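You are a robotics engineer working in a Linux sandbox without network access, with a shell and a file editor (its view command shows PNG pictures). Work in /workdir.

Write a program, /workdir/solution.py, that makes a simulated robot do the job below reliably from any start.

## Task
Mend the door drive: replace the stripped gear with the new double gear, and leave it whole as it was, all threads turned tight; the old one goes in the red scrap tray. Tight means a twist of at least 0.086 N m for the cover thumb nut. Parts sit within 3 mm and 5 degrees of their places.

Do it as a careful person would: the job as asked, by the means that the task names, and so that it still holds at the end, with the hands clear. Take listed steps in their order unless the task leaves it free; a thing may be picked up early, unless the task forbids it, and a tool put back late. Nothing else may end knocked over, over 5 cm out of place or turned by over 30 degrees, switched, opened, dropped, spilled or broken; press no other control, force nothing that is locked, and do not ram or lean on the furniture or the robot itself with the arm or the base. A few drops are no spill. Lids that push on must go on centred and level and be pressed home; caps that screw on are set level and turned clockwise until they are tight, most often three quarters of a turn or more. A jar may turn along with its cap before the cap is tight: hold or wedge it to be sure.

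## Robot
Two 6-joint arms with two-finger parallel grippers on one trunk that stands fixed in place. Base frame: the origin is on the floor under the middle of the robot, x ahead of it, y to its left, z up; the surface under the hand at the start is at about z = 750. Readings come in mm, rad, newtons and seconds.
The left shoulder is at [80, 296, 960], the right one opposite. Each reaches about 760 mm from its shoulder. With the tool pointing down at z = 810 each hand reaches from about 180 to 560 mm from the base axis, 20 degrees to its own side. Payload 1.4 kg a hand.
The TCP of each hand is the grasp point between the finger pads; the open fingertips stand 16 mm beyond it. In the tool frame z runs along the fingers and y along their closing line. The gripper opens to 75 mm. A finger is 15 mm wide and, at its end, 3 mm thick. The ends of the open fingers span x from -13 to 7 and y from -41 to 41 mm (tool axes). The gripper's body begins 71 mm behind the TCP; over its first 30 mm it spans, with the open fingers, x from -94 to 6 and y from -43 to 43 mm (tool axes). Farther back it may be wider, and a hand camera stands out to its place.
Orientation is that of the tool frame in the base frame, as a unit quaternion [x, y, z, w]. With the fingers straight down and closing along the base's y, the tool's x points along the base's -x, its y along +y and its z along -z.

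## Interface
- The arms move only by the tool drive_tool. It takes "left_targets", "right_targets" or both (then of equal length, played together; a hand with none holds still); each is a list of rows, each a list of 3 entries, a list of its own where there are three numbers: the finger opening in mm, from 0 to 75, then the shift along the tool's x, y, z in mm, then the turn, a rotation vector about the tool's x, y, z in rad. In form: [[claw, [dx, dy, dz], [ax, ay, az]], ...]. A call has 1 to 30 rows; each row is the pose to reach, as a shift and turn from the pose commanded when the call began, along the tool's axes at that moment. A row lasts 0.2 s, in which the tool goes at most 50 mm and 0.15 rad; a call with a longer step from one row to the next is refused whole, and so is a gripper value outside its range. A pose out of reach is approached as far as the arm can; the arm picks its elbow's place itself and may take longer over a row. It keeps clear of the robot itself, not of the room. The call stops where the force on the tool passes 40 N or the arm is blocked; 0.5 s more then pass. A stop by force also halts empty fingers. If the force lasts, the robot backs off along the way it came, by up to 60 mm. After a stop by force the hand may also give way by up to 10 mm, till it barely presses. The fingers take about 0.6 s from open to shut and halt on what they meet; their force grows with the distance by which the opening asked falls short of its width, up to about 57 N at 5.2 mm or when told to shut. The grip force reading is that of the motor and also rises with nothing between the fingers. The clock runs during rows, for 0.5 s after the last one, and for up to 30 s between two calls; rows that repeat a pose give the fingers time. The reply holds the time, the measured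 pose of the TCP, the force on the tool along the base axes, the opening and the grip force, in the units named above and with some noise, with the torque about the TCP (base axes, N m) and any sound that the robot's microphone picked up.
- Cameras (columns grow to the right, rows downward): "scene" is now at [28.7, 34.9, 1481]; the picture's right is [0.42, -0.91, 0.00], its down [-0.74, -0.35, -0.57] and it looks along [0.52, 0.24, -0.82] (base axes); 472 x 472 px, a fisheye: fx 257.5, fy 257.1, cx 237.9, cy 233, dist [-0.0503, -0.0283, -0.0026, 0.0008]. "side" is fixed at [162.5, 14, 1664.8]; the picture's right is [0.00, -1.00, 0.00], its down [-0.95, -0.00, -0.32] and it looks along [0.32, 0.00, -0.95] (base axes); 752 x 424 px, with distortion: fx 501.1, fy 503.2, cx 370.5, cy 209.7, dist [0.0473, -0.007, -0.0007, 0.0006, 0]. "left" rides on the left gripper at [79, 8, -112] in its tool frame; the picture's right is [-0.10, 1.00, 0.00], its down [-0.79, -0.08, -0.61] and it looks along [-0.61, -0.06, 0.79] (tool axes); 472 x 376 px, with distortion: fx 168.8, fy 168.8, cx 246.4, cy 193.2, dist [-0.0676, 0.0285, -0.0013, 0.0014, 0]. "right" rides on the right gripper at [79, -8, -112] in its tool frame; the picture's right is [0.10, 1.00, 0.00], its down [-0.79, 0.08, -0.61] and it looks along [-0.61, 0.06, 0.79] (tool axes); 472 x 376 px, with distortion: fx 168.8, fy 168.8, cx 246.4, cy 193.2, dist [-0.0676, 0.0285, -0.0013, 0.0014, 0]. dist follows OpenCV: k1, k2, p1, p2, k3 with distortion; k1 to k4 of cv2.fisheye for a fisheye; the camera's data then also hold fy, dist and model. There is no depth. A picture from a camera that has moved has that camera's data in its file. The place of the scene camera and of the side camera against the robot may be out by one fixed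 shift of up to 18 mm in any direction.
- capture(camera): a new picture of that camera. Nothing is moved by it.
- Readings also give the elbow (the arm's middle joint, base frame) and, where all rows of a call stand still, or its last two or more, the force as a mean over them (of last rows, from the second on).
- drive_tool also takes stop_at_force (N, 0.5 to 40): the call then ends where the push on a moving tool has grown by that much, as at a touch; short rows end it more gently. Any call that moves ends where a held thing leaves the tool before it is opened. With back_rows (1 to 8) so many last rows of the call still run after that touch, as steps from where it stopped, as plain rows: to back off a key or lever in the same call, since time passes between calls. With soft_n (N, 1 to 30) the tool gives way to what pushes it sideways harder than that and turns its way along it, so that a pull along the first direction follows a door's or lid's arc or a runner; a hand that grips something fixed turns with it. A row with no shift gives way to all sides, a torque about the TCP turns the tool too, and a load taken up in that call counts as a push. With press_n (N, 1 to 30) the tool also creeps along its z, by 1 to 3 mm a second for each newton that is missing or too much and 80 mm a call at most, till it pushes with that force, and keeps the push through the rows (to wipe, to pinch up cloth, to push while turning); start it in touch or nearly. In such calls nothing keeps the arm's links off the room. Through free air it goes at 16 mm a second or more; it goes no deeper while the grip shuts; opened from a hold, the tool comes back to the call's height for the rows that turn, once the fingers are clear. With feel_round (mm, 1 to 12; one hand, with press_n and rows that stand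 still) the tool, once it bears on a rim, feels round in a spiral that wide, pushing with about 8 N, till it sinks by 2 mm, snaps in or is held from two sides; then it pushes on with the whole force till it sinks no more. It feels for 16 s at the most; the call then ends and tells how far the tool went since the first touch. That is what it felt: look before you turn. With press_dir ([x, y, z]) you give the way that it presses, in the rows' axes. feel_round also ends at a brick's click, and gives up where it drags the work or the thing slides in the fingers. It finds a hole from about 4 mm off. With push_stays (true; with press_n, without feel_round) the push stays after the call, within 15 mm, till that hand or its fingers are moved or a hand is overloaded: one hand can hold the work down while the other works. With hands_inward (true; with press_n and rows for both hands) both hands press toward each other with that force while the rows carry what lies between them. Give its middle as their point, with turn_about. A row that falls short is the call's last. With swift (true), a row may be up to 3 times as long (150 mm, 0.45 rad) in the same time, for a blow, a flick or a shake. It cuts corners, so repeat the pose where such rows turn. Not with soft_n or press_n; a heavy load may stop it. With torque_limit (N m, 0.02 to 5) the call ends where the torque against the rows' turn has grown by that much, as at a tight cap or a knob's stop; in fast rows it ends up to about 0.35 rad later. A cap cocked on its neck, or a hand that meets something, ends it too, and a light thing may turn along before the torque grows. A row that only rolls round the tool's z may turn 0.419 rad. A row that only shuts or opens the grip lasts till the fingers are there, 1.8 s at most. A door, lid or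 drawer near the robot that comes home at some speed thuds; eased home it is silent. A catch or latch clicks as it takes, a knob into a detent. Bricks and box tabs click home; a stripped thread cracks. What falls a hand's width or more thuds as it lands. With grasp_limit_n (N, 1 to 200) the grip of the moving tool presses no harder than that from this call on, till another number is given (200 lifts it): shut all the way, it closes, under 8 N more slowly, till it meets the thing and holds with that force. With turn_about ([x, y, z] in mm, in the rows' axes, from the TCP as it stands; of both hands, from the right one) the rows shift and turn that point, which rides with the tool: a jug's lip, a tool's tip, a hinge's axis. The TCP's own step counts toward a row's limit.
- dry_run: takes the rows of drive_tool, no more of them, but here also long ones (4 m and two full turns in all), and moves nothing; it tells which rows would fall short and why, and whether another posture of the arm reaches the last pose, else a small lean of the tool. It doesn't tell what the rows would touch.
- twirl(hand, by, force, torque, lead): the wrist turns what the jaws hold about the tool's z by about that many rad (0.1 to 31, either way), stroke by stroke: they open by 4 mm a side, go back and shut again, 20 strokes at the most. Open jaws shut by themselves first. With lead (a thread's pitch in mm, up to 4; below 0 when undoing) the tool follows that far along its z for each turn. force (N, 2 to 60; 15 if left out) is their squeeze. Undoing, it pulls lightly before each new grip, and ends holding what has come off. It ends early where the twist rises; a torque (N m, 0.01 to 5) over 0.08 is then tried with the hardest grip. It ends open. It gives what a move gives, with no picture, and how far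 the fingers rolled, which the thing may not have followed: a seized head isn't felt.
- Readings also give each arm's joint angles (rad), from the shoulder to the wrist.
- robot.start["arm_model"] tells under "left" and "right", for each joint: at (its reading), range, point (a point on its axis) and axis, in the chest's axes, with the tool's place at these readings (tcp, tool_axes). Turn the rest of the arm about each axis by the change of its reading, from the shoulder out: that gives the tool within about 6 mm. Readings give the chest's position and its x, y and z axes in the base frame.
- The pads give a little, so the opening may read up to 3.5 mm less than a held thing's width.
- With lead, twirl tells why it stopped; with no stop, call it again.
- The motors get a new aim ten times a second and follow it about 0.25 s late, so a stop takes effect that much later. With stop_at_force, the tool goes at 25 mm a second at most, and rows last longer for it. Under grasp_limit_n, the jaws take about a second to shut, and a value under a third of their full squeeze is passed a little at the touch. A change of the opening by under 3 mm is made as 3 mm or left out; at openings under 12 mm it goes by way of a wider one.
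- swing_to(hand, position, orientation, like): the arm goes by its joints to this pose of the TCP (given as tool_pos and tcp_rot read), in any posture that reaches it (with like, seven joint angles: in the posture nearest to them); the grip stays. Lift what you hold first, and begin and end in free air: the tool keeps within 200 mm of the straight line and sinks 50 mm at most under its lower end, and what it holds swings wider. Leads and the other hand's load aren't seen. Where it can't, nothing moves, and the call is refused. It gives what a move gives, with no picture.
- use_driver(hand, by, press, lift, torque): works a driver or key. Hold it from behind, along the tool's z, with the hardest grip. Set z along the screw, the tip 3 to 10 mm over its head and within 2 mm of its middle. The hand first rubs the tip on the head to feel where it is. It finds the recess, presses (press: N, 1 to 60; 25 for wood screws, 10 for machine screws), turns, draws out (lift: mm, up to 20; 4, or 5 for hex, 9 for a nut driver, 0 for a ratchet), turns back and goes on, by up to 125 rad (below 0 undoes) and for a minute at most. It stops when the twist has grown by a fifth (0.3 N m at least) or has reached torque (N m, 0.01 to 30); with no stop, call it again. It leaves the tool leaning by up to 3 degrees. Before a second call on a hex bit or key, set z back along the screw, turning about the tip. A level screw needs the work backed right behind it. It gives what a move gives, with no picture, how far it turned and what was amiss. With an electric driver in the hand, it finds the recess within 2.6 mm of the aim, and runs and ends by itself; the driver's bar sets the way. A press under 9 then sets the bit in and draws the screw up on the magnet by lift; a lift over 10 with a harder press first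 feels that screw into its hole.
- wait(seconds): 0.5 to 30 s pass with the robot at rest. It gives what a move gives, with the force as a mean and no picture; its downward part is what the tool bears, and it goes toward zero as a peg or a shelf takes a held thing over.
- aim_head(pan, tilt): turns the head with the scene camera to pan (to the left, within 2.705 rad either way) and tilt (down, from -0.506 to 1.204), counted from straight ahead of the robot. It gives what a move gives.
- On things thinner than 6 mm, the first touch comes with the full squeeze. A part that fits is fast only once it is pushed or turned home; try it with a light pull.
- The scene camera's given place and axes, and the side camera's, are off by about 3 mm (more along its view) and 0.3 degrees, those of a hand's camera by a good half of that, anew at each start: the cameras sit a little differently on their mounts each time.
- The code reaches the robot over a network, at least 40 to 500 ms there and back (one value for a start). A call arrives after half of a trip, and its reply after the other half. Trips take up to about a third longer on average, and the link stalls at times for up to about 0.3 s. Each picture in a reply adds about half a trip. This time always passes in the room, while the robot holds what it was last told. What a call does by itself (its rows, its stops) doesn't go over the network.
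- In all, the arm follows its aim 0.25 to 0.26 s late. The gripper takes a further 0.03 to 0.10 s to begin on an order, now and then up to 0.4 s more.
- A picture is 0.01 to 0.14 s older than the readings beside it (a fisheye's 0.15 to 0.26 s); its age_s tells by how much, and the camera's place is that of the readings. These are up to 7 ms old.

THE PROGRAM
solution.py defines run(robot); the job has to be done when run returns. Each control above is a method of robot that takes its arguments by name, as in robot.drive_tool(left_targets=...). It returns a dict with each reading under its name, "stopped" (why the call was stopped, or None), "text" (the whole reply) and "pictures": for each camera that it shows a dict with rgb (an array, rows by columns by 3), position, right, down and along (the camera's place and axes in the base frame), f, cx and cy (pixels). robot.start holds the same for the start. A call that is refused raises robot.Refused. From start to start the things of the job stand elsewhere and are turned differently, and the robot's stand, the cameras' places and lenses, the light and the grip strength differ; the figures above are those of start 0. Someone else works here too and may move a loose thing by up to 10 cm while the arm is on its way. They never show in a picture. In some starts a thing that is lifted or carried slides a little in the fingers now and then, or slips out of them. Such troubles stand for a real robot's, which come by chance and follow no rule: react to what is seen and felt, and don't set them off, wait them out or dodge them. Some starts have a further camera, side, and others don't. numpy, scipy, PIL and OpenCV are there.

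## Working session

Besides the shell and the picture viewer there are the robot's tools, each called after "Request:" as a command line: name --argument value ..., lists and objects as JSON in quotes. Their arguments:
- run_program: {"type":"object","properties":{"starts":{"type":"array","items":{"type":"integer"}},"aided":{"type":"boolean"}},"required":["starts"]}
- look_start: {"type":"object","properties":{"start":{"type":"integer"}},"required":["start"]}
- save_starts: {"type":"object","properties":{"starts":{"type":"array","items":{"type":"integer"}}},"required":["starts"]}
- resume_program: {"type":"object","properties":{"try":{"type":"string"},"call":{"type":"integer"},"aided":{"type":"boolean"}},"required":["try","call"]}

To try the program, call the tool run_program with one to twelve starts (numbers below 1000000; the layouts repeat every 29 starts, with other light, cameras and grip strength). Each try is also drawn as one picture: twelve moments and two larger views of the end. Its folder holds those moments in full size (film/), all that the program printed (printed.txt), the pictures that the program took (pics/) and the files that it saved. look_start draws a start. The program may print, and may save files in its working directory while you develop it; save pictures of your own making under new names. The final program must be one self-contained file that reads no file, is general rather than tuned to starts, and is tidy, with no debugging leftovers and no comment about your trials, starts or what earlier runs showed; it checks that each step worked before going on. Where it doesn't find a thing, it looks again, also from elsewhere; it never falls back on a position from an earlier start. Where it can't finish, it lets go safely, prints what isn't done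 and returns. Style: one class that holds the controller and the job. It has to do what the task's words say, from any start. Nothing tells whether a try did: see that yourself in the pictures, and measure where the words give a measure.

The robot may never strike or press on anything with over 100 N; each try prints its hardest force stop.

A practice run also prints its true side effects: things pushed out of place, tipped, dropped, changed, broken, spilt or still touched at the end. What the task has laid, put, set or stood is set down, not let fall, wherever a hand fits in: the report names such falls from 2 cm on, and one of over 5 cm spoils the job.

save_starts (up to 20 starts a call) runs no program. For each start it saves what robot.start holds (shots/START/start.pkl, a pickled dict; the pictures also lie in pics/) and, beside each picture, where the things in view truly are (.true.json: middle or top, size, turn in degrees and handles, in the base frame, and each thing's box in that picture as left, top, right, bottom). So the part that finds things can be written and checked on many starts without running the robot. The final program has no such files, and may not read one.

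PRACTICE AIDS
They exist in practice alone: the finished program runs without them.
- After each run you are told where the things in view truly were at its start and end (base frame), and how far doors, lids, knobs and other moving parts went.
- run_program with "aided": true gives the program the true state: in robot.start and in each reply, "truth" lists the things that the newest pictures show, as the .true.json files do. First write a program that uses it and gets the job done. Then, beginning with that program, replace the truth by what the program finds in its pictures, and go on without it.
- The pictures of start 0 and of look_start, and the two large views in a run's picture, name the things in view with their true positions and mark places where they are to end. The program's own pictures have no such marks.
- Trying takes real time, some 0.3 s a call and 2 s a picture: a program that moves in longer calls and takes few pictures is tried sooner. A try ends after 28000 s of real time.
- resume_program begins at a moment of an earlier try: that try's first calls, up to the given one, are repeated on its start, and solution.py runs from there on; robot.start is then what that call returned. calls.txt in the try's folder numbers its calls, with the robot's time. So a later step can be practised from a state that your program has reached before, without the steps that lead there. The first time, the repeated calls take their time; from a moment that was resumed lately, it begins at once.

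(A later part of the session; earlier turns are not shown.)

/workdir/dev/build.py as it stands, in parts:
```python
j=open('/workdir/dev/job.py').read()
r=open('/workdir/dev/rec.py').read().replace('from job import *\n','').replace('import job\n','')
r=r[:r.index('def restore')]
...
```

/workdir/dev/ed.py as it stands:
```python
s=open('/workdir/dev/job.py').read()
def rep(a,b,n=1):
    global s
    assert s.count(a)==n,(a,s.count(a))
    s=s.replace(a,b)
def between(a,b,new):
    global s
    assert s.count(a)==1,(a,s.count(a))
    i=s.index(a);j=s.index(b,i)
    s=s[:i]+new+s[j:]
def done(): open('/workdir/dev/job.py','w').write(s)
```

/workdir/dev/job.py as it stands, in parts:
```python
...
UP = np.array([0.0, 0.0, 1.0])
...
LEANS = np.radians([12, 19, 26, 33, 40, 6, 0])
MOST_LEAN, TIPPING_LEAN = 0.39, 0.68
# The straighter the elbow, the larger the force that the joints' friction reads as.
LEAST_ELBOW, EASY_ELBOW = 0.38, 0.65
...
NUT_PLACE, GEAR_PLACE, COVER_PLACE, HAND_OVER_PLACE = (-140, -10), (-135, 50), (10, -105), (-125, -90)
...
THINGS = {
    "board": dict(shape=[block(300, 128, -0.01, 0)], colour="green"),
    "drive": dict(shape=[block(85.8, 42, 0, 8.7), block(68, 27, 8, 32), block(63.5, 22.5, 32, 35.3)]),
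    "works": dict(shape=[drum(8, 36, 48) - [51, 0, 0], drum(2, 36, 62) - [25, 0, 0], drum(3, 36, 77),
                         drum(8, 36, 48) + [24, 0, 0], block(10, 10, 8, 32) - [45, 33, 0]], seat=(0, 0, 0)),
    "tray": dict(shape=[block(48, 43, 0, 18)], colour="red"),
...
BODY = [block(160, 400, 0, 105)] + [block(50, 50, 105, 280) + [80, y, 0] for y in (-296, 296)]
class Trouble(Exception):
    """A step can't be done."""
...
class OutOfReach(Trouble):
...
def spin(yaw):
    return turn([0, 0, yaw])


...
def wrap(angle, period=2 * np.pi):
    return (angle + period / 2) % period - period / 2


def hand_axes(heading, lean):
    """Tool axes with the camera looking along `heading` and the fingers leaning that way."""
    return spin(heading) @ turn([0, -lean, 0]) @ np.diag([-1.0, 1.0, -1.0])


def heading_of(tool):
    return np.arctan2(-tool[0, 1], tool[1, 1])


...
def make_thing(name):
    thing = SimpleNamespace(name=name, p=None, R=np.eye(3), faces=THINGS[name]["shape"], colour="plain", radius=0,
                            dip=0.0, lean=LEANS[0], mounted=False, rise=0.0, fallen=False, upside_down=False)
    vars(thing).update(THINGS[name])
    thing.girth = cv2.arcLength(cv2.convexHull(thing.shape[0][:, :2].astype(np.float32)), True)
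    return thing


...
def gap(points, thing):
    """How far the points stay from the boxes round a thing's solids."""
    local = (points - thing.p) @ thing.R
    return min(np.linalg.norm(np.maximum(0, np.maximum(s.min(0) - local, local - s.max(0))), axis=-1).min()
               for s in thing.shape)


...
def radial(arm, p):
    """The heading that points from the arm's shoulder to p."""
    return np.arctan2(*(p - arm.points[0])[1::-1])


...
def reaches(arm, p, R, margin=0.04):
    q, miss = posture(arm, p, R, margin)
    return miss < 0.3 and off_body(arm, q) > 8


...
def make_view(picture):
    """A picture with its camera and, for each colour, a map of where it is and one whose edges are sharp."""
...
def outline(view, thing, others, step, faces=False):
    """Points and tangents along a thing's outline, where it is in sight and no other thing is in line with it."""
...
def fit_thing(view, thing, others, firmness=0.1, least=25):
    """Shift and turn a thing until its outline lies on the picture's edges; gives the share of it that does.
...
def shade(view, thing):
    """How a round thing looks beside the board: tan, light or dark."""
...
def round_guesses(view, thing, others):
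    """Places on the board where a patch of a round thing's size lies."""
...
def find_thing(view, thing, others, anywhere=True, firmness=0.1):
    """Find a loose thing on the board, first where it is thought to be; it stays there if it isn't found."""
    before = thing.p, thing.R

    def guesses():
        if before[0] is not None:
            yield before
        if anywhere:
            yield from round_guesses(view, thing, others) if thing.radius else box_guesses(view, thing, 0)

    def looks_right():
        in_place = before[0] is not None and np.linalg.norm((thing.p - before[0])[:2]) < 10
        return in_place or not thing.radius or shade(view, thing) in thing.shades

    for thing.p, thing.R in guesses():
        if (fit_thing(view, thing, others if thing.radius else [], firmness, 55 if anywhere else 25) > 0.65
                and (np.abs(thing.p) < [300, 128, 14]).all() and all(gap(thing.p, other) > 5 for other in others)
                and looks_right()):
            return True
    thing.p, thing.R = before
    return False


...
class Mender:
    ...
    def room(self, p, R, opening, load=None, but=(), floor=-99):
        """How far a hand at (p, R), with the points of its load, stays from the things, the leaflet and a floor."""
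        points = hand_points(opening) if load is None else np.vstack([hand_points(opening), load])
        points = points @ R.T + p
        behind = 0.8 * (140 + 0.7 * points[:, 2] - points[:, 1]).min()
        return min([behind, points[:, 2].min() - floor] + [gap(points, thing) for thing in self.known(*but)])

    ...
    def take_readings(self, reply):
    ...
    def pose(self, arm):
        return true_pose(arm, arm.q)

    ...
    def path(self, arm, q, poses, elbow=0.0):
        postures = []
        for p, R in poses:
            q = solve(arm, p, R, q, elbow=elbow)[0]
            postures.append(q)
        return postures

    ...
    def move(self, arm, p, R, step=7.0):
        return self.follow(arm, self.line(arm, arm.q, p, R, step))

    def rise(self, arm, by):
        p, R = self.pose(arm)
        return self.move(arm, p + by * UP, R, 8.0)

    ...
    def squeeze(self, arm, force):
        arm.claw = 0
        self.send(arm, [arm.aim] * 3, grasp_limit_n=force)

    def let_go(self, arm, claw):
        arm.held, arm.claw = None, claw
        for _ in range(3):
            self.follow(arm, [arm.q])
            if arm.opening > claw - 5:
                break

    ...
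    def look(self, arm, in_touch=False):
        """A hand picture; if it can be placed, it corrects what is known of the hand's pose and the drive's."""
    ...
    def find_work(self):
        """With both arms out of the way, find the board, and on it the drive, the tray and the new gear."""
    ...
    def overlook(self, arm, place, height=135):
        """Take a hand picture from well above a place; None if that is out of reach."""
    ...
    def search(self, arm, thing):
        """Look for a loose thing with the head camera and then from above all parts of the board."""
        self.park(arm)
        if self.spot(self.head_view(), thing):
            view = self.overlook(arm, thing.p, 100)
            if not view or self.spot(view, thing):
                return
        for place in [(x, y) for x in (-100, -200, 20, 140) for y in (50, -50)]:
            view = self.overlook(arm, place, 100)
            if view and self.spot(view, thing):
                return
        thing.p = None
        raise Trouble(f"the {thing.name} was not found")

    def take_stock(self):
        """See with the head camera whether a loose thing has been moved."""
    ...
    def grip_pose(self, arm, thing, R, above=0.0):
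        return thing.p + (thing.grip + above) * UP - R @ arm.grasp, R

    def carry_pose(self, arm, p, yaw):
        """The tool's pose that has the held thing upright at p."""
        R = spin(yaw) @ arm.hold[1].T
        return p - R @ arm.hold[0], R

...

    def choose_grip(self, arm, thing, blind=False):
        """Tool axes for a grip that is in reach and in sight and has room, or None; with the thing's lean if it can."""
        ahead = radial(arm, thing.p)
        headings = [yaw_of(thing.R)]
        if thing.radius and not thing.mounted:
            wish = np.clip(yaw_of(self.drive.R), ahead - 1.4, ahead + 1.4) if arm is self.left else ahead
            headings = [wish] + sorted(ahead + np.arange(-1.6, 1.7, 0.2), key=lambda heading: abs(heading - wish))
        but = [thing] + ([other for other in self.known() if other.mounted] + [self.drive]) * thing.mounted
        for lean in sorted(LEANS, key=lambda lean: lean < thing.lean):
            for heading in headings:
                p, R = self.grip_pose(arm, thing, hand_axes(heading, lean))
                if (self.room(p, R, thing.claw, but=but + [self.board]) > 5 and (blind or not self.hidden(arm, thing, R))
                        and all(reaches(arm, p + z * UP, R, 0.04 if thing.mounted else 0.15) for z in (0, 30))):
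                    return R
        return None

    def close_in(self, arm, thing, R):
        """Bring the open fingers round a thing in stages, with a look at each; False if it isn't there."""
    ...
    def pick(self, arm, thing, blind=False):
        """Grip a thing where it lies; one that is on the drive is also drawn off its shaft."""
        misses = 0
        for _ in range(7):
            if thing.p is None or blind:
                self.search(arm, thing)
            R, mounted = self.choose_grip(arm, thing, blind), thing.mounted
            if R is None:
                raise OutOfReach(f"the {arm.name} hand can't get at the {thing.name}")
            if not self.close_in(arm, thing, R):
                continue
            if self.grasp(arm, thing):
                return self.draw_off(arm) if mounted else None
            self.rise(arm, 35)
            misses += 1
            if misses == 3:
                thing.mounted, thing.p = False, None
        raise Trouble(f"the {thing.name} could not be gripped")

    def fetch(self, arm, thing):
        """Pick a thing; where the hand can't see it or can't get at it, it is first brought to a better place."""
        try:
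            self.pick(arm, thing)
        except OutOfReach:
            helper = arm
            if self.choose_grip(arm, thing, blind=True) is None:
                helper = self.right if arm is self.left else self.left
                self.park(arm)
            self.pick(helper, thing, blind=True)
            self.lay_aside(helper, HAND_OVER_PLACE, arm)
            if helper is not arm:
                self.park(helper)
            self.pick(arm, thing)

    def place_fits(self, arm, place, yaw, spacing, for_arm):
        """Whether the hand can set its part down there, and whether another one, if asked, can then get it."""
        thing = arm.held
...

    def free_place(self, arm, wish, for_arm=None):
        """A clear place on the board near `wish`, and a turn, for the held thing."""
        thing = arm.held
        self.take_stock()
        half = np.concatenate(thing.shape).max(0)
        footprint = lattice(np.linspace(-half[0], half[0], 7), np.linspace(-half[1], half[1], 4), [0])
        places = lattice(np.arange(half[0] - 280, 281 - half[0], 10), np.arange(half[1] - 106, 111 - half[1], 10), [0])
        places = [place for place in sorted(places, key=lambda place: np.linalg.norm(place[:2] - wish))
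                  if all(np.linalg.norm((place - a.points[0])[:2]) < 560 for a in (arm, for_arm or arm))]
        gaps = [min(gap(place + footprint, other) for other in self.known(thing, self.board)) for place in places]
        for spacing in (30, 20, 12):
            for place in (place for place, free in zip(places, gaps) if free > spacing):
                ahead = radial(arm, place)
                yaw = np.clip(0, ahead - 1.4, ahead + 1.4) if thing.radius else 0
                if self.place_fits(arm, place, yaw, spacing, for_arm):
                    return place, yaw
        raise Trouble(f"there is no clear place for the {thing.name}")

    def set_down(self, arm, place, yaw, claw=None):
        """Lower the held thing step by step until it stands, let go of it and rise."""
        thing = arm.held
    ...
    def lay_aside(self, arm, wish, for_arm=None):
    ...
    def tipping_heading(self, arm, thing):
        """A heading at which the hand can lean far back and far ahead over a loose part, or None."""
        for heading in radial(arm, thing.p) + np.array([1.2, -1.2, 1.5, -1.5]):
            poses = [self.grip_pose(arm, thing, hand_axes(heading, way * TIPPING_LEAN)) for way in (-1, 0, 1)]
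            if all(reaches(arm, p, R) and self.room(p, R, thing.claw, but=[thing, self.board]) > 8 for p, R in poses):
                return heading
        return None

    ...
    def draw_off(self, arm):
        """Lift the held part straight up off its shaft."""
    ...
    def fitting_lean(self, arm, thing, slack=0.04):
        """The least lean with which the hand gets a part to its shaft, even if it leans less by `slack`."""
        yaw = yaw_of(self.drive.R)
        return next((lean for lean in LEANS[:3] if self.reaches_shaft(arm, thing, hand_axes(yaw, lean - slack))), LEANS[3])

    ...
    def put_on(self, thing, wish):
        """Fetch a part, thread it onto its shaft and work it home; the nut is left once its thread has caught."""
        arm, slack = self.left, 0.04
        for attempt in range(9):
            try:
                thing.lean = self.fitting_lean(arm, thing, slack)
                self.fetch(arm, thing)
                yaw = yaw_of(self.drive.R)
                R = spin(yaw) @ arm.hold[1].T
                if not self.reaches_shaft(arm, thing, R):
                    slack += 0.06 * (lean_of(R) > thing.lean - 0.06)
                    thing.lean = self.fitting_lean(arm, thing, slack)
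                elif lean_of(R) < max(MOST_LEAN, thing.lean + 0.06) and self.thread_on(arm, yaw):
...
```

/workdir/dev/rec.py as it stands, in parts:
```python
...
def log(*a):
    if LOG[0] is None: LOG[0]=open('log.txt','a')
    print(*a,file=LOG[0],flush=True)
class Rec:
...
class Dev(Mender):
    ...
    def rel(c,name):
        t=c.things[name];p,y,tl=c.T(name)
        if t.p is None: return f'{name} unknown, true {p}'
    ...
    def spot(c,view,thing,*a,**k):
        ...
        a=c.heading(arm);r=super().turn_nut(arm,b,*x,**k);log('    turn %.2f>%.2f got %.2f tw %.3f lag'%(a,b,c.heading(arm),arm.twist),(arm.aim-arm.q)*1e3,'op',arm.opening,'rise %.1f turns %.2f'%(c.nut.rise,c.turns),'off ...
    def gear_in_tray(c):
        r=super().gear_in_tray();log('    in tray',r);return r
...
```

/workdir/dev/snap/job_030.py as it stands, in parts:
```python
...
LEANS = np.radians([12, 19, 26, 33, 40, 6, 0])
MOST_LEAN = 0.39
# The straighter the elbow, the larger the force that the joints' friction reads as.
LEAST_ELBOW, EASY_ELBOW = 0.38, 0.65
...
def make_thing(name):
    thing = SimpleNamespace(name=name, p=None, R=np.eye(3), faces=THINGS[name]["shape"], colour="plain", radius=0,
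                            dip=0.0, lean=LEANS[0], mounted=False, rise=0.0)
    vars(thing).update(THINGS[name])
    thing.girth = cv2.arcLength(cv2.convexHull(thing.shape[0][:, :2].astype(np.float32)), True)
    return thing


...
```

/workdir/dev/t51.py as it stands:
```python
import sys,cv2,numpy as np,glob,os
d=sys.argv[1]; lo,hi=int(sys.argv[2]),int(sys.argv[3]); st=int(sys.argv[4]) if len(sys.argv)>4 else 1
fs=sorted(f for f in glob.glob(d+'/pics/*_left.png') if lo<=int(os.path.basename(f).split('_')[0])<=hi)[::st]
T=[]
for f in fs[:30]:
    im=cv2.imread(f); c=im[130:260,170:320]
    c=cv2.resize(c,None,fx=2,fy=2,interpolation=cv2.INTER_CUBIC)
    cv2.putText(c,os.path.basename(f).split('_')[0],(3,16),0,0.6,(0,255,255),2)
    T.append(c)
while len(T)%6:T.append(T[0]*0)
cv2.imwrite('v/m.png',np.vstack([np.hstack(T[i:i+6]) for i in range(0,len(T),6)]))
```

Request:
resume_program --try "030_start264" --call 126 --aided true

```text
start 264: the program ran to its end; ended at 396 s after 79 calls; force stops 0; side effects: none; picture: runs/032_start264/film.png
truly, at the start (base frame, mm): double gear middle [433.0, 180.0, 770.0], turned -63.0 degrees; drive cover middle [465.0, 40.0, 808.0], turned -90.0 degrees; cover thumb nut middle [465.0, 40.0, 831.0], turned -90.0 degrees; red scrap tray top [497.0, -165.0, 762.0], turned -90.0 degrees; door drive middle [465.0, 40.0, 796.0], turned -90.0 degrees; drive board middle [435.0, 40.0, 754.0], turned -90.0 degrees; scrap tray middle [497.0, -165.0, 767.0], turned -90.0 degrees; drive leaflet middle [690.0, 20.0, 886.0], turned -90.0 degrees
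truly, at the end (base frame, mm): double gear middle [433.0, 180.0, 770.0], turned -63.0 degrees; drive cover middle [450.0, 47.0, 808.0], turned -89.0 degrees; cover thumb nut middle [439.0, 234.0, 767.0], turned 154.0 degrees; red scrap tray top [497.0, -165.0, 762.0], turned -90.0 degrees; door drive middle [449.0, 47.0, 796.0], turned -89.0 degrees; drive board middle [435.0, 40.0, 754.0], turned -90.0 degrees; polish tin lid middle [700.0, 405.0, 766.0], turned -90.0 degrees; polish tin middle [700.0, 405.0, 759.0], turned -90.0 degrees; drive leaflet middle [690.0, 20.0, 886.0], turned -90.0 degrees; lamp tester middle [634.0, 520.0, 764.0], turned -90.0 degrees; battery lid middle [627.0, 543.0, 773.0], turned to -0.0 degrees (shut 0.0, open 115.0); scrap tray middle [497.0, -165.0, 767.0], turned -90.0 degrees; craft mat middle [800.0, 0.0, 751.0], turned -90.0 degrees
truly, parts that move: battery lid turns from 0 (shut) to 115 (open) degrees: -0 at the start, -0 to -0 on the way, -0 at the end; bit case lid turns from 0 (shut) to 125 (open) degrees: -0 at the start, -0 to -0 on the way, -0 at the end; tweezer leg turns from 0 (shut) to 2 (open) degrees: -0 at the start, -0 to -0 on the way, -0 at the end
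time_s: 264.2
left_tool_pos: [487.3, 179.1, 876.5]
left_tcp_rot: [0.645, 0.756, -0.06, 0.095]
left_contact_force: [1.8, -1.4, -0.7]
left_ft_torque: [0.06, 0.02, 0.08]
left_opening: 16.3
left_finger_force: 26.7
left_joint angles: [0.293, 0.67, 0.0, 1.321, 1.023, 1.386, -1.108]
left_elbow: [235.9, 246.9, 1166.9]
right_tool_pos: [228.9, -370.7, 973.0]
right_tcp_rot: [0.0, 0.994, 0.0, 0.108]
right_con
nut est [-163.8   42.2   -0. ] 1.3 true [-163.    44.    -0.5] 6 tilt 180
nut est [-205.8    6.2   -0.8] -0.0 true [-203.     7.    -0.5] -72 tilt 180
nut est [-202.1    6.4    0. ] -0.0 true [-194.     4.     2.5] -116 tilt 90
```

```bash
cd /workdir; sed -n '/=== turn over/,$p' runs/032_start264/log.txt | cut -c1-200; tail -42 runs/032_start264/calls.txt | awk '{printf "%s:%s:%s ", $1,$2,substr($4,1,3)}'; ls runs/032_start264/pics | grep png | tr '\n' ' '
```

```text
=== turn over
165 342s close_in G [-197.1    8.9   44.8] h 2.62 surp [8.7 0.6 6.9] sh 0.85 0.70  op 38.2 | nut est [-205.8    6.2   -0.8] -0.0 true [-203.     7.    -0.5] -72 tilt 180 | D [-4.2 13.7] 0.9 [-7. 14.] 
    spot True nut est [-204.     6.6    2.7] -0.0 true [-203.     7.    -0.5] -72 tilt 180 
    spot True nut est [-204.3    6.9    3.8] -0.0 true [-203.     7.    -0.5] -72 tilt 180 167 close_in G [-203.3   10.5   27.4] op 38.2
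    spot True nut est [-202.9    6.8    4.1] -0.0 true [-203.     7.    -0.5] -72 tilt 180 169 close_in G [-202.3   11.9   16.8] op 38.2
    spot True nut est [-202.1    6.4    4.3] -0.0 true [-203.     7.    -0.5] -72 tilt 180 171 close_in G [-200.8    7.7   14.7] op 38.2
175 358s tip G [-203.8    6.1   22.7] h 2.63 surp [-2.1  0.8 -1.9] sh 0.74 0.96  op 16.1 | nut est [-202.1    6.4    0. ] -0.0 true [-213.     9.    12.5] -103 tilt 102 | D [-4.3 13.7] 0.8 [-7. 14.] 1
177 360s tip G [-202.2    6.4   13.6] h 2.62 surp [-0.2 -0.  -0.9] sh 0.75 0.94  op 16.1 | nut est [-202.1    6.4    0. ] -0.0 true [-211.    10.     3.5] -104 tilt 102 | D [-4.3 13.7] 0.9 [-7. 14.] 1
179 362s tip G [-202.     6.3   13.4] h 2.61 surp [ 0.3 -0.2  0.4] sh 0.75 0.97  op 16.1 | nut est [-202.1    6.4    0. ] -0.0 true [-211.    10.     3.5] -106 tilt 100 | D [-4.3 13.7] 0.9 [-7. 14.] 1
181 363s tip G [-202.     6.3   13.3] h 2.61 surp [ 0.2 -0.2  0. ] sh 0.75 0.94  op 16.1 | nut est [-202.1    6.4    0. ] -0.0 true [-211.    10.     3.5] -107 tilt 100 | D [-4.4 13.7] 0.8 [-7. 14.] 1
183 365s tip G [-199.5   13.3   13. ] h 2.61 surp [ 0.1  0.4 -0.3] sh 0.79 0.97  op 16.1 | nut est [-202.1    6.4    0. ] -0.0 true [-209.    17.     3.5] -108 tilt 99 | D [-4.4 13.8] 0.9 [-7. 14.] 1.
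186 372s tip G [-202.6   10.2   20.7] h 2.62 surp [-0.5 -0.2 -0.4] sh 0.79 0.54  op 38.2 | nut est [-202.1    6.4    0. ] -0.0 true [-209.    14.     2.5] -120 tilt 90 | D [-4.4 13.8] 0.9 [-7. 14.] 1.
188 374s tip G [-202.5    8.4   15.1] h 2.62 surp [-1.8  0.1  0.3] sh 0.73 0.40  op 38.2 | nut est [-202.1    6.4    0. ] -0.0 true [-209.    14.     2.5] -120 tilt 90 | D [-4.2 13.9] 1.0 [-7. 14.] 1.
190 376s tip G [-202.7   10.    12.8] h 2.62 surp [-0.8 -0.2 -0.1] sh 0.79 0.54  op 38.2 | nut est [-202.1    6.4    0. ] -0.0 true [-209.    14.     2.5] -120 tilt 90 | D [-3.8 13.9] 1.2 [-7. 14.] 1.
192 377s tip G [-202.9    7.8    9.7] h 2.62 surp [-1.1 -0.8  0.4] sh 0.66 0.43  op 37.9 | nut est [-202.1    6.4    0. ] -0.0 true [-209.    14.     2.5] -120 tilt 90 | D [-3.4 13.9] 1.3 [-7. 14.] 1.
196 386s tip G [-200.9    8.4   25.1] h 2.62 surp [ 0.6  0.5 -0.7] sh 0.73 0.96  op 17.0 | nut est [-202.1    6.4    0. ] -0.0 true [-207.     9.    26.5] 173 tilt 13 | D [-3.5 13.9] 1.2 [-7. 14.] 1.0
198 388s tip G [-201.4    7.3   16.6] h 2.62 surp [ 0.2  0.1 -0.2] sh 0.76 0.97  op 17.0 | nut est [-202.1    6.4    0. ] -0.0 true [-208.     8.    18.5] 172 tilt 13 | D [-3.5 14. ] 1.1 [-7. 14.] 1.0
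200 390s tip G [-200.4   10.1   13.5] h 2.62 surp [-0.4 -0.2 -0.2] sh 0.73 0.97  op 17.0 | nut est [-202.1    6.4    0. ] -0.0 true [-207.    10.    15.5] 172 tilt 13 | D [-3.5 14. ] 1.0 [-7. 14.] 1.0
202 392s tip G [-200.6    9.6   11.4] h 2.62 surp [ 0.1  0.1 -0.1] sh 0.73 0.97  op 17.0 | nut est [-202.1    6.4    0. ] -0.0 true [-207.    10.    12.5] 172 tilt 13 | D [-3.6 14. ] 1.0 [-7. 14.] 1.0
205 396s run G [-198.8   13.3   52. ] h 2.61 surp [ 1.  -0.4 -1.2] sh 0.83 0.95  op 38.2 | nut est [-202.1    6.4    0. ] -0.0 true [-194.     4.     2.5] -116 tilt 90 | D [-3.7 14.1] 0.9 [-7. 14.] 1.
SAVED c at call 205
164:342.3:dri 165:342.5:cap 166:344.9:dri 167:345.1:cap 168:347.0:dri 169:347.2:cap 170:348.6:dri 171:348.9:cap 172:351.3:dri 173:352.9:dri 174:357.8:dri 175:358.1:cap 176:359.8:dri 177:360.0:cap 178:361.5:dri 179:361.7:cap 180:363.2:dri 181:363.4:cap 182:365.1:dri 183:365.3:cap 184:366.6:dri 185:371.6:dri 186:371.7:cap 187:373.5:dri 188:373.7:cap 189:375.5:dri 190:375.7:cap 191:377.4:dri 192:377.6:cap 193:379.9:dri 194:381.4:dri 195:386.4:dri 196:386.7:cap 197:388.5:dri 198:388.7:cap 199:390.2:dri 200:390.4:cap 201:392.1:dri 202:392.3:cap 203:393.7:dri 204:396.0:dri 205:396.2:cap 162_scene.png 164_left.png 167_scene.png 170_left.png 172_left.png 174_left.png 177_left.png 179_left.png 181_left.png 184_left.png 185_scene.png 187_left.png 194_left.png 198_left.png 200_left.png 202_left.png 204_left.png 208_left.png 211_left.png 213_left.png 215_left.png 217_left.png 220_left.png 222_left.png 224_left.png 226_left.png 231_left.png 233_left.png 235_left.png 237_left.png 240_left.png 
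```

```bash
cd /workdir; python dev/t51.py runs/032_start264 194 240
```

```text
(no output)
```

View /workdir/v/m.png

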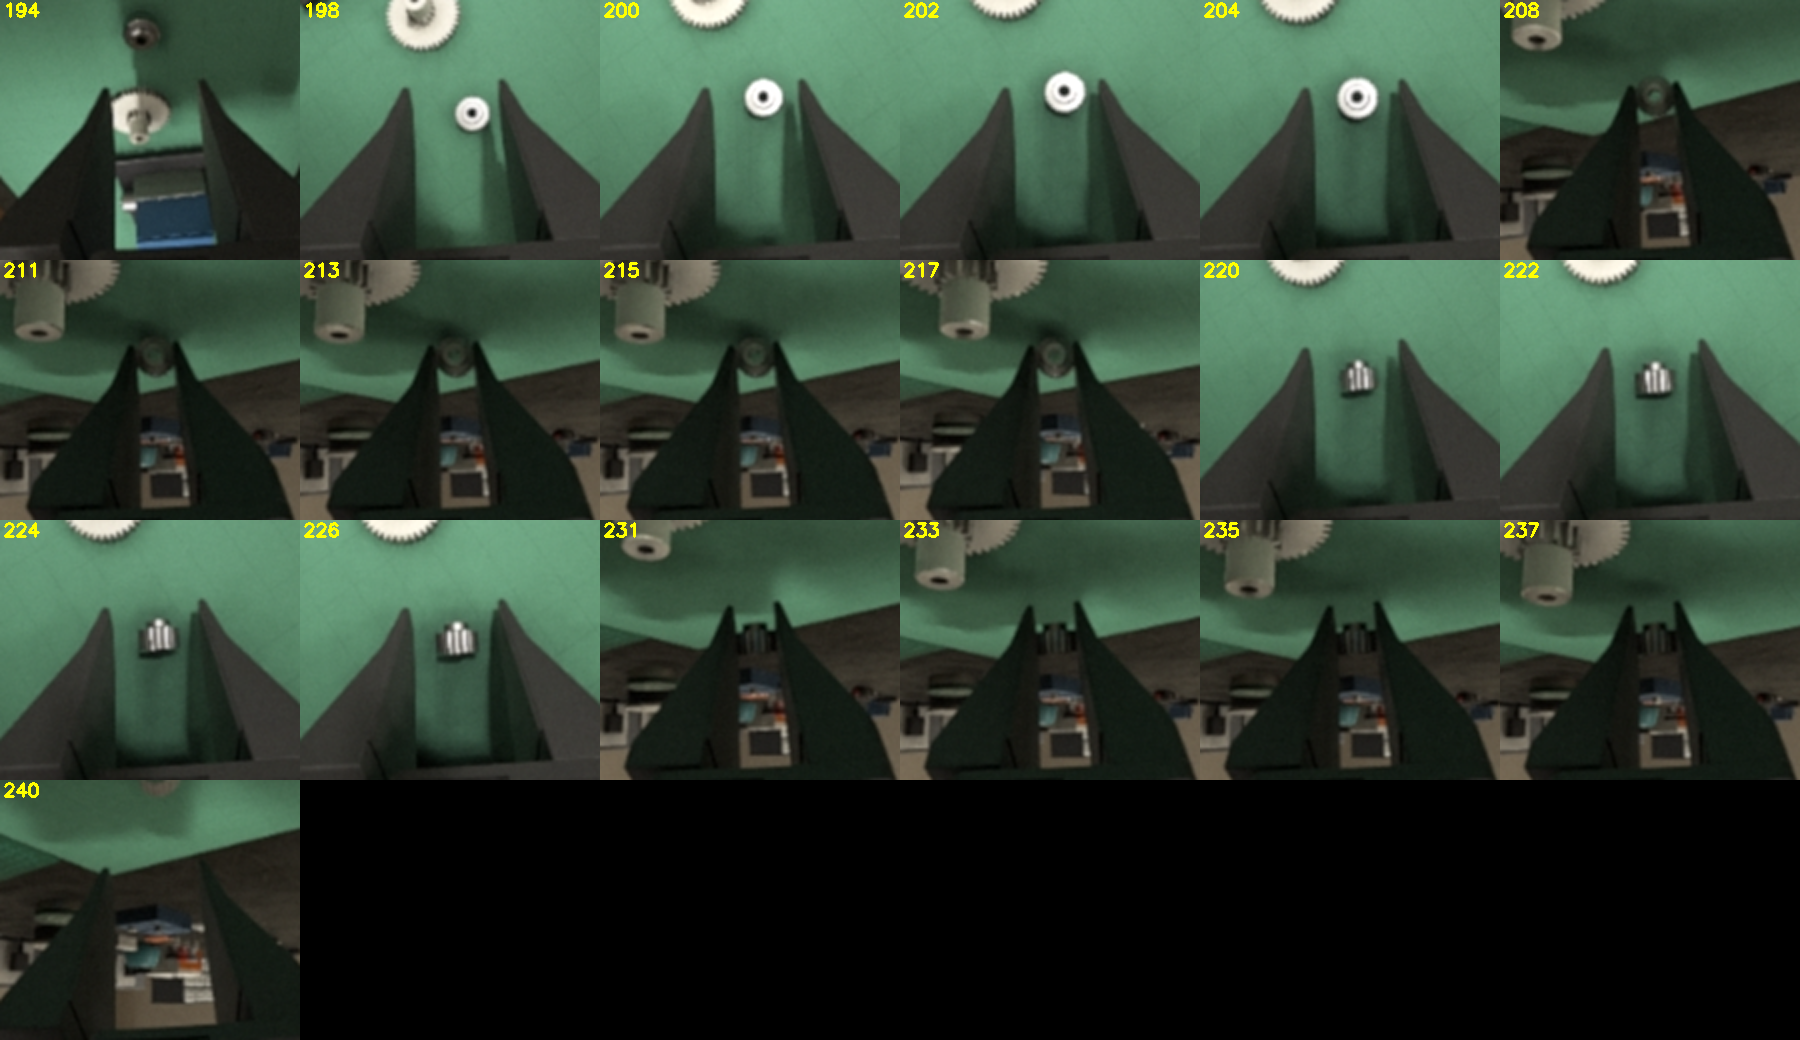

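```bash
cd /workdir; ls runs/032_start264/views | tr '\n' ' '; cat > dev/t53.py <<'E'
import sys,pickle,glob,numpy as np
sys.path.insert(0,'/workdir/dev')
from job import *
np.set_printoptions(precision=1,suppress=True,linewidth=200)
def load(f):
    d=pickle.load(open(f,'rb'))
    pic=dict(rgb=d['rgb'],position=d['p'],right=d['R'][:,0],down=d['R'][:,1],along=d['R'][:,2],f=d['f'][0],fy=d['f'][1],cx=d['c'][0],cy=d['c'][1],dist=d['dist'],model='fisheye' if d['fisheye'] else None)
    v=make_view(pic);v.free=d['free'];T={}
    for k,(p,R,m) in d['things'].items():
        t=T[k]=make_thing(k);t.p,t.R,t.mounted=p,R,m
    return v,T,d
if __name__=='__main__':
  for f in sorted(glob.glob(sys.argv[1]+'/views/*.pkl')):
    n=int(f.split('/')[-1][:4])
    if not int(sys.argv[2])<=n<=int(sys.argv[3]): continue
    v,T,d=load(f);nut=T['nut'];others=[t for k,t in T.items() if t.p is not None and k not in('nut','board')]
    tr=d['truth']['nut'];out=[]
    for p,R in round_guesses(v,nut,others):
        if np.linalg.norm((p-tr[0])[:2])<25:
            nut.p,nut.R=p,R;s=fit_thing(v,nut,others,0.1,55);out.append((p[:2],round(s,2),nut.p,shade(v,nut)))
    print(f.split('/')[-1],'true',tr[0],tr[2],out)
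E
python dev/t53.py runs/032_start264 130 210
```

```text
0132_head.pkl 0134_overlook.pkl 0136_head.pkl 0139_overlook.pkl 0141_close_in.pkl 0143_close_in.pkl 0145_close_in.pkl 0147_close_in.pkl 0149_close_in.pkl 0152_grasp.pkl 0153_head.pkl 0155_lay_aside.pkl 0162_lay_aside.pkl 0165_close_in.pkl 0167_close_in.pkl 0169_close_in.pkl 0171_close_in.pkl 0175_tip.pkl 0177_tip.pkl 0179_tip.pkl 0181_tip.pkl 0183_tip.pkl 0186_tip.pkl 0188_tip.pkl 0190_tip.pkl 0192_tip.pkl 0196_tip.pkl 0198_tip.pkl 0200_tip.pkl 0202_tip.pkl 0205_run.pkl 0132_head.pkl true [-163.    44.    -0.5] 180 []
0134_overlook.pkl true [-163.    44.    -0.5] 180 [(array([-160.,   42.]), 1.0, array([-161.1,   42.9,    0. ]), 'light')]
0136_head.pkl true [-163.    44.    -0.5] 180 [(array([-162.,   40.]), 1.0, array([-160.9,   39.1,    0. ]), 'dark')]
0139_overlook.pkl true [-163.    44.    -0.5] 180 [(array([-164.,   42.]), 1.0, array([-163.8,   42.2,   -0. ]), 'light')]
0141_close_in.pkl true [-163.    44.    -0.5] 180 [(array([-164.,   40.]), 1.0, array([-163. ,   39.2,    1. ]), 'light')]
0143_close_in.pkl true [-163.    44.    -0.5] 180 [(array([-160.,   40.]), 1.0, array([-160.5,   39.6,    0.2]), 'light')]
0145_close_in.pkl true [-163.    44.    -0.5] 180 [(array([-160.,   40.]), 1.0, array([-159.7,   38.6,    0.6]), 'light')]
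0147_close_in.pkl true [-163.    44.    -0.5] 180 [(array([-160.,   40.]), 1.0, array([-159.7,   38.6,    0.6]), 'light')]
0149_close_in.pkl true [-163.    44.    -0.5] 180 [(array([-160.,   40.]), 1.0, array([-159.6,   39.5,   -0.2]), 'light')]
0152_grasp.pkl true [-164.    42.     0.5] 180 [(array([-162.,   38.]), 0, array([-162.3,   36.5,    1.9]), 'light')]
0153_head.pkl true [-164.    42.     0.5] 180 [(array([-164.,   52.]), 0.45, array([-160.7,   39.9,   -0. ]), 'dark')]
0155_lay_aside.pkl true [-201.     8.    25.5] 176 [(array([-184.,   10.]), 0.3, array([-182.7,    5.1,    0.1]), 'light')]
0162_lay_aside.pkl true [-203.     7.    -0.5] 180 [(array([-206.,    6.]), 1.0, array([-205.8,    6.2,   -0.8]), 'light')]
0165_close_in.pkl true [-203.     7.    -0.5] 180 [(array([-204.,    6.]), 1.0, array([-204. ,    6.6,    3.2]), 'light')]
0167_close_in.pkl true [-203.     7.    -0.5] 180 [(array([-204.,    8.]), 1.0, array([-204.1,    6.9,    2.6]), 'light')]
0169_close_in.pkl true [-203.     7.    -0.5] 180 [(array([-204.,    6.]), 1.0, array([-202.7,    6.7,    2.8]), 'light')]
0171_close_in.pkl true [-203.     7.    -0.5] 180 [(array([-202.,    6.]), 1.0, array([-201.9,    6.3,    3. ]), 'light')]
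0175_tip.pkl true [-213.     9.    12.5] 102 [(array([-216.,    6.]), 0, array([-213.5,   11.2,   -0.6]), 'dark')]
0177_tip.pkl true [-211.    10.     3.5] 102 []
0179_tip.pkl true [-211.    10.     3.5] 100 [(array([-188.,    4.]), 0, array([-188.,    4.,    0.]), 'dark'), (array([-220.,   12.]), 0.41, array([-221.7,   13.9,    0.5]), 'dark')]
0181_tip.pkl true [-211.    10.     3.5] 100 [(array([-188.,    4.]), 0, array([-188.,    4.,    0.]), 'light'), (array([-220.,   12.]), 0, array([-215.6,   12.6,    1.6]), 'dark')]
0183_tip.pkl true [-209.    17.     3.5] 99 []
0186_tip.pkl true [-209.    14.     2.5] 90 [(array([-210.,   14.]), 0.64, array([-210.3,   14.1,   -4.5]), 'light')]
0188_tip.pkl true [-209.    14.     2.5] 90 [(array([-210.,   14.]), 0.77, array([-210.5,   13.7,   -3.1]), 'light')]
0190_tip.pkl true [-209.    14.     2.5] 90 [(array([-210.,   12.]), 0.77, array([-210.5,   13.4,   -4.4]), 'light')]
0192_tip.pkl true [-209.    14.     2.5] 90 [(array([-212.,   12.]), 0.65, array([-212.3,   12.5,   -2.3]), 'light')]
0196_tip.pkl true [-207.     9.    26.5] 13 []
0198_tip.pkl true [-208.     8.    18.5] 13 []
0200_tip.pkl true [-207.    10.    15.5] 13 []
0202_tip.pkl true [-207.    10.    12.5] 13 []
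0205_run.pkl true [-194.     4.     2.5] 90 [(array([-194.,    6.]), 0.63, array([-197.4,    8.4,   -4. ]), 'light')]
```

```bash
cd /workdir/dev; cp snap/job_030.py job.py; cat > /tmp/e.py <<'E'
from ed import *
rep("""MOST_LEAN = 0.39
""","""MOST_LEAN, TIPPING_LEAN = 0.39, 0.68
""",1)
rep("""dip=0.0, lean=LEANS[0], mounted=False, rise=0.0)""","""dip=0.0, lean=LEANS[0], mounted=False, rise=0.0, tumbled=False, share=0.0)""",1)
rep("""        if (fit_thing(view, thing, others if thing.radius else [], firmness, 55 if anywhere else 25) > 0.65
                and (np.abs(thing.p) < [300, 128, 14]).all() and all(gap(thing.p, other) > 5 for other in others)
                and looks_right()):
            return True
""","""        share = fit_thing(view, thing, others if thing.radius else [], firmness, 55 if anywhere else 25)
        if (share > (0.45 if thing.tumbled else 0.65) and (np.abs(thing.p) < [300, 128, 14]).all()
                and all(gap(thing.p, other) > 5 for other in others) and looks_right()):
            thing.share = share
            return True
""",1)
rep("""        thing.p = None
        self.let_go(arm, thing.claw)
        raise Dropped""","""        thing.p = None
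        thing.tumbled |= thing is self.nut and not thing.mounted
        self.let_go(arm, thing.claw)
        raise Dropped""",1)
rep("""    def choose_grip(self, arm, thing, blind=False):""","""    def choose_grip(self, arm, thing, blind=False, missed=None):""",1)
rep("""if arm is self.left else ahead
            headings = [wish]""","""if arm is self.left else ahead
            if thing.tumbled and missed is not None:
                wish = ahead + wrap(heading_of(missed) + np.pi / 2 - ahead, np.pi)
            headings = [wish]""",1)
rep("""        misses = 0
        for _ in range(7):""","""        misses, missed = 0, None
        for _ in range(7):""",1)
rep("""self.choose_grip(arm, thing, blind), thing.mounted""","""self.choose_grip(arm, thing, blind, missed), thing.mounted""",1)
rep("""            misses += 1
""","""            misses, missed = misses + 1, R
""",1)
rep("""    def free_place(self, arm, wish, for_arm=None):
""","""    def tipping_heading(self, arm, thing, place):
        \"\"\"A heading at which the hand can lean far back and far ahead over a part at that place, or None.\"\"\"
        for heading in radial(arm, place) + np.array([1.2, -1.2, 1.5, -1.5]):
            tools = [hand_axes(heading, way * TIPPING_LEAN) for way in (-1, 1, 0)]
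            poses = [(place + thing.grip * UP - R @ arm.grasp, R) for R in tools]
            if all(self.room(p, R, thing.claw, but=[thing, self.board]) > 12 and reaches(arm, p, R) for p, R in poses):
                return heading
        return None

    def free_place(self, arm, wish, for_arm=None):
""",1)
rep("""                if self.place_fits(arm, place, yaw, spacing, for_arm):
""","""                if thing.tumbled:
                    yaw = self.tipping_heading(arm, thing, place)
                if yaw is not None and self.place_fits(arm, place, yaw, spacing, for_arm):
""",1)
rep("""            self.search(arm, thing)

    # ------------------------------------------------------------ the drive's parts
""","""            self.search(arm, thing)
        return yaw

    def tip(self, arm, thing, heading):
        \"\"\"Grip a part with the hand leaning back, and set it down with the hand leaning ahead.\"\"\"
        self.squeeze(arm, thing.squeeze)
        if abs(arm.opening - thing.width) > 2.5:
            self.let_go(arm, thing.claw)
            return self.rise(arm, 35)
        place, (p, R), ahead = thing.p * [1, 1, 0], self.pose(arm), hand_axes(heading, TIPPING_LEAN)
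        arm.held, arm.hold = thing, (R.T @ (place + 8 * UP - p) - ahead.T @ (8 * UP), ahead.T @ spin(heading))
        self.rise(arm, 14)
        self.move(arm, *self.carry_pose(arm, place + 14 * UP, heading))
        self.look(arm)
        self.set_down(arm, place, heading)

    def turn_over(self, arm, thing, heading):
        \"\"\"Tip a loose part on until it lies flat again, which shows in its round outline.\"\"\"
        back = hand_axes(heading, -TIPPING_LEAN)
        for tips in range(4):
            if not self.close_in(arm, thing, back):
                return
            if thing.share < 0.88:
                # One that lies on its side is taken with the very tips, so that it comes down before they do.
                self.move(arm, self.grip_pose(arm, thing, back)[0] + spin(heading) @ [6, 0, 0], back)
            elif tips:
                return self.rise(arm, 35)
            self.tip(arm, thing, heading)

    # ------------------------------------------------------------ the drive's parts
""",1)
rep("""        \"\"\"Fetch a part, thread it onto its shaft and work it home; the nut is left once its thread has caught.\"\"\"
        arm, slack = self.left, 0.04
        for _ in range(7):
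""","""        \"\"\"Fetch a part, thread it onto its shaft and work it home.

        The nut is left once its thread has caught. If it doesn't catch after a fall, it is turned over.
        \"\"\"
        arm, slack = self.left, 0.04
        for _ in range(8):
""",1)
rep("""                    self.draw_off(arm)
                self.lay_aside(arm, wish, arm)
""","""                    self.draw_off(arm)
                heading = self.lay_aside(arm, wish, arm)
                if thing.tumbled:
                    self.turn_over(arm, thing, heading)
""",1)
done()
E
PYTHONPATH=. python /tmp/e.py
cat > t54.py <<'E'
import sys,pickle,glob,time,numpy as np
sys.path.insert(0,'/workdir/dev')
from job import *
np.set_printoptions(precision=1,suppress=True,linewidth=200)
seen=set()
for r in sorted(glob.glob('/workdir/runs/02[13-9]*/state_7.pkl'))[::-1]:
    n=int(r.split('start')[1].split('/')[0])
    if n%29 in seen: continue
    d=pickle.load(open(r,'rb'));c=Mender.__new__(Mender);c.__dict__.update(d);c.body.name='robot';c.body.shape=BODY
    for k,t in c.things.items(): vars(t).update(THINGS[k]);t.tumbled=False
    if not c.cover.mounted or not hasattr(c.left,'bend_rest'): continue
    seen.add(n%29)
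    a=c.left;c.take_stock=lambda:None;a.held=c.nut;c.nut.tumbled=True;c.nut.lean=c.fitting_lean(a,c.nut)
    R=hand_axes(0,c.nut.lean);a.hold=(a.grasp-R.T@(10*UP),R.T)
    t=time.time()
    try: p,y=c.free_place(a,c.drive.p[:2]+NUT_PLACE,a);print(n,n%29,p,round(y-radial(a,p),2),'%.1fs'%(time.time()-t),flush=True)
    except Trouble as e: print(n,n%29,e,'%.1fs'%(time.time()-t),flush=True)
E
timeout 500 python t54.py
```

```text
243 11 [-141.1    2.9    0. ] 1.5 0.4s
228 25 [-141.1    2.9    0. ] 1.5 0.4s
227 24 [-141.1    2.9    0. ] 1.5 0.5s
226 23 [-141.1    2.9    0. ] 1.5 0.5s
225 22 [-161.1   12.9    0. ] 1.2 0.8s
224 21 [-141.1    2.9    0. ] 1.5 0.5s
221 18 [-141.1    2.9    0. ] 1.2 0.5s
218 15 [-141.1    2.9    0. ] 1.5 0.5s
215 12 [-141.1    2.9    0. ] 1.5 0.5s
209 6 [-151.1    2.9    0. ] 1.2 0.5s
205 2 [108.9 -87.1   0. ] -1.5 12.6s
97 10 [-141.1   -7.1    0. ] -1.2 0.8s
96 9 [-141.1    2.9    0. ] 1.5 0.5s
95 8 [108.9 -87.1   0. ] -1.5 14.1s
90 3 [-161.1   12.9    0. ] 1.2 0.7s
88 1 there is no clear place for the nut 40.1s
115 28 [-141.1    2.9    0. ] 1.5 0.4s
113 26 [-141.1  -37.1    0. ] 1.2 1.9s
107 20 there is no clear place for the nut 42.8s
106 19 [-161.1   12.9    0. ] 1.2 0.7s
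75 17 there is no clear place for the nut 44.3s
74 16 [-161.1   -7.1    0. ] 1.2 1.0s
14 14 [-141.1    2.9    0. ] 1.5 0.4s
```

```bash
cd /workdir/dev; cat > t55.py <<'E'
import sys,pickle,glob,time,numpy as np
sys.path.insert(0,'/workdir/dev')
from job import *
np.set_printoptions(precision=1,suppress=True,linewidth=200)
for n in (88,107,75,205):
    r=sorted(glob.glob(f'/workdir/runs/02*_start{n}/state_7.pkl'))[-1]
    d=pickle.load(open(r,'rb'));c=Mender.__new__(Mender);c.__dict__.update(d);c.body.name='robot';c.body.shape=BODY
    for k,t in c.things.items(): vars(t).update(THINGS[k]);t.tumbled=False
    a=c.left;print(n,a.points[0],c.old_gear.p)
    for place in [(-140,0),(-120,60),(-130,90),(-60,-60),(0,-60),(60,-70),(120,-70),(125,0)]:
        place=np.r_[place,0.];out=[]
        for dh in np.r_[-1.8:-0.7:0.15,0.75:1.9:0.15]:
            h=radial(a,place)+dh
            tools=[hand_axes(h,w*TIPPING_LEAN) for w in(-1,1,0)];poses=[(place+10*UP-R@a.grasp,R) for R in tools]
            rm=min(c.room(p,R,38,but=[c.nut,c.board]) for p,R in poses);re=all(reaches(a,p,R) for p,R in poses)
            if re: out.append(f'{dh:.2f}:{rm:.0f}')
        print('   ',place[:2],*out)
E
python t55.py
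```

```text
88 [-378.4  -25.9  162.1] [-131.2   74.9   -0.8]
    [-140.    0.] -0.90:1 -0.75:0
    [-120.   60.] -1.50:-39 -1.35:-34 -1.20:-27 -1.05:-18 -0.90:-6 -0.75:0 1.35:-30 1.50:-33
    [-130.   90.] -1.50:-59 -1.35:-53 -1.20:-44 -1.05:-33 -0.90:-20 -0.75:-6 1.05:-54 1.20:-54 1.35:-57 1.50:-57 1.65:-56
    [-60. -60.] -0.90:0 -0.75:0
    [  0. -60.] -1.65:0 -1.50:0 -1.35:0 -1.20:0 -1.05:0 1.65:0
    [ 60. -70.] -1.65:0 -1.50:0 -1.35:0 1.35:0 1.50:0 1.65:0
    [120. -70.] -1.65:5 1.65:0
    [125.   0.] -1.65:5 1.65:1
107 [-381.9  -25.9  161. ] [122.9   5.7  -2. ]
    [-140.    0.] -1.05:5 -0.90:1 -0.75:0
    [-120.   60.] -1.65:-42 -1.50:-39 -1.35:-34 -1.20:-27 -1.05:-18 -0.90:-7 -0.75:0 1.20:-29 1.35:-30 1.50:-33
    [-130.   90.] -1.65:-64 -1.50:-59 -1.35:-53 -1.20:-44 -1.05:-34 -0.90:-21 -0.75:-6 0.90:-57 1.05:-54 1.20:-53 1.35:-56 1.50:-57
    [-60. -60.] -0.90:0 -0.75:0
    [  0. -60.] -1.65:0 -1.50:0 -1.35:0 -1.20:0 1.65:0
    [ 60. -70.] -1.65:0 -1.50:0 1.35:0 1.50:0 1.65:0
    [120. -70.] -1.65:5
    [125.   0.] -1.65:0
75 [-382.9  -27.   159.9] [119.3   5.1  -1.1]
    [-140.    0.] -1.05:6 -0.90:2 -0.75:0
    [-120.   60.] -1.50:-41 -1.35:-35 -1.20:-28 -1.05:-18 -0.90:-7 -0.75:0 1.35:-29 1.50:-31
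    [-130.   90.] -1.50:-61 -1.35:-54 -1.20:-45 -1.05:-34 -0.90:-21 -0.75:-6 1.05:-52 1.20:-52 1.35:-55 1.50:-56
    [-60. -60.] -0.90:0 -0.75:0
    [  0. -60.] -1.65:0 -1.50:0 -1.35:0 -1.20:0 -1.05:0 1.65:0
    [ 60. -70.] -1.65:0 -1.50:0 -1.35:0 1.35:0 1.50:0 1.65:0
    [120. -70.] -1.65:4 1.65:0
    [125.   0.] -1.65:0 1.65:0
205 [-382.3  -22.3  162.3] [-131.    24.8   -2. ]
    [-140.    0.] -0.90:0 -0.75:0
    [-120.   60.] -1.50:-39 -1.35:-34 -1.20:-27 -1.05:-18 -0.90:-7 -0.75:0 1.35:-30 1.50:-33 1.65:-33
    [-130.   90.] -1.50:-60 -1.35:-53 -1.20:-45 -1.05:-34 -0.90:-21 -0.75:-7 1.05:-55 1.20:-53 1.35:-56 1.50:-58 1.65:-56
    [-60. -60.] -0.75:0
    [  0. -60.] -1.65:0 -1.50:0 -1.35:0 -1.20:0 -1.05:0
    [ 60. -70.] -1.65:0 -1.50:0 -1.35:0 1.35:0 1.50:0 1.65:0
    [120. -70.] -1.65:5 1.65:0
    [125.   0.] -1.65:6 1.65:1
```

```bash
cd /workdir/dev; cat > /tmp/e.py <<'E'
from ed import *
rep("""                    return place, yaw
        raise Trouble(f"there is no clear place""","""                    return place, yaw
        if thing.tumbled:
            thing.tumbled = False
            return self.free_place(arm, wish, for_arm)
        raise Trouble(f"there is no clear place""",1)
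rep('''        """A clear place on the board near `wish`, and a turn, for the held thing."""''','''        """A clear place near `wish`, and a turn, for the held thing; if it has tumbled, with room to tip it if there is."""''',1)
done()
E
PYTHONPATH=. python /tmp/e.py
python - <<'E'
s=open('/workdir/dev/rec.py').read()
s=s.replace("""    def gear_in_tray(c):""","""    def tip(c,arm,thing,heading):
        log('  TIP share %.2f'%thing.share,c.rel('nut'));r=super().tip(arm,thing,heading);log('  TIPPED',c.rel('nut'));return r
    def turn_over(c,arm,thing,heading):
        log('=== turn over %.2f'%heading,c.rel('nut'));r=super().turn_over(arm,thing,heading);log('  TURNED share %.2f'%thing.share,c.rel('nut'));return r
    def gear_in_tray(c):""")
open('/workdir/dev/rec.py','w').write(s)
E
cat > ../solution.py <<'E'
import sys,pickle
sys.path.insert(0,'/workdir/dev')
from rec import *
def run(robot):
    real=robot.start
    r=Rec(robot,126);r.start=pickle.load(open('/workdir/shots/264/start.pkl','rb'))
    c=Dev(r);c.target='nut';c.take_readings(real)
    for a in (c.left,c.right): a.aim=a.q
    a=c.left;c.let_go(a,38)
    c.find_work();c.turns=6.0
    n=c.nut;n.mounted=False;n.p=None;n.tumbled=True
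    c.overlook(a,c.drive.p-[60,0,0])
    c.spot(c.look(a),n)
    c.fetch(a,n);h=c.lay_aside(a,NUT_PLACE,a);print(c.rel('nut'))
    c.turn_over(a,n,h);print(c.rel('nut'))
E
```

```text
(no output)
```

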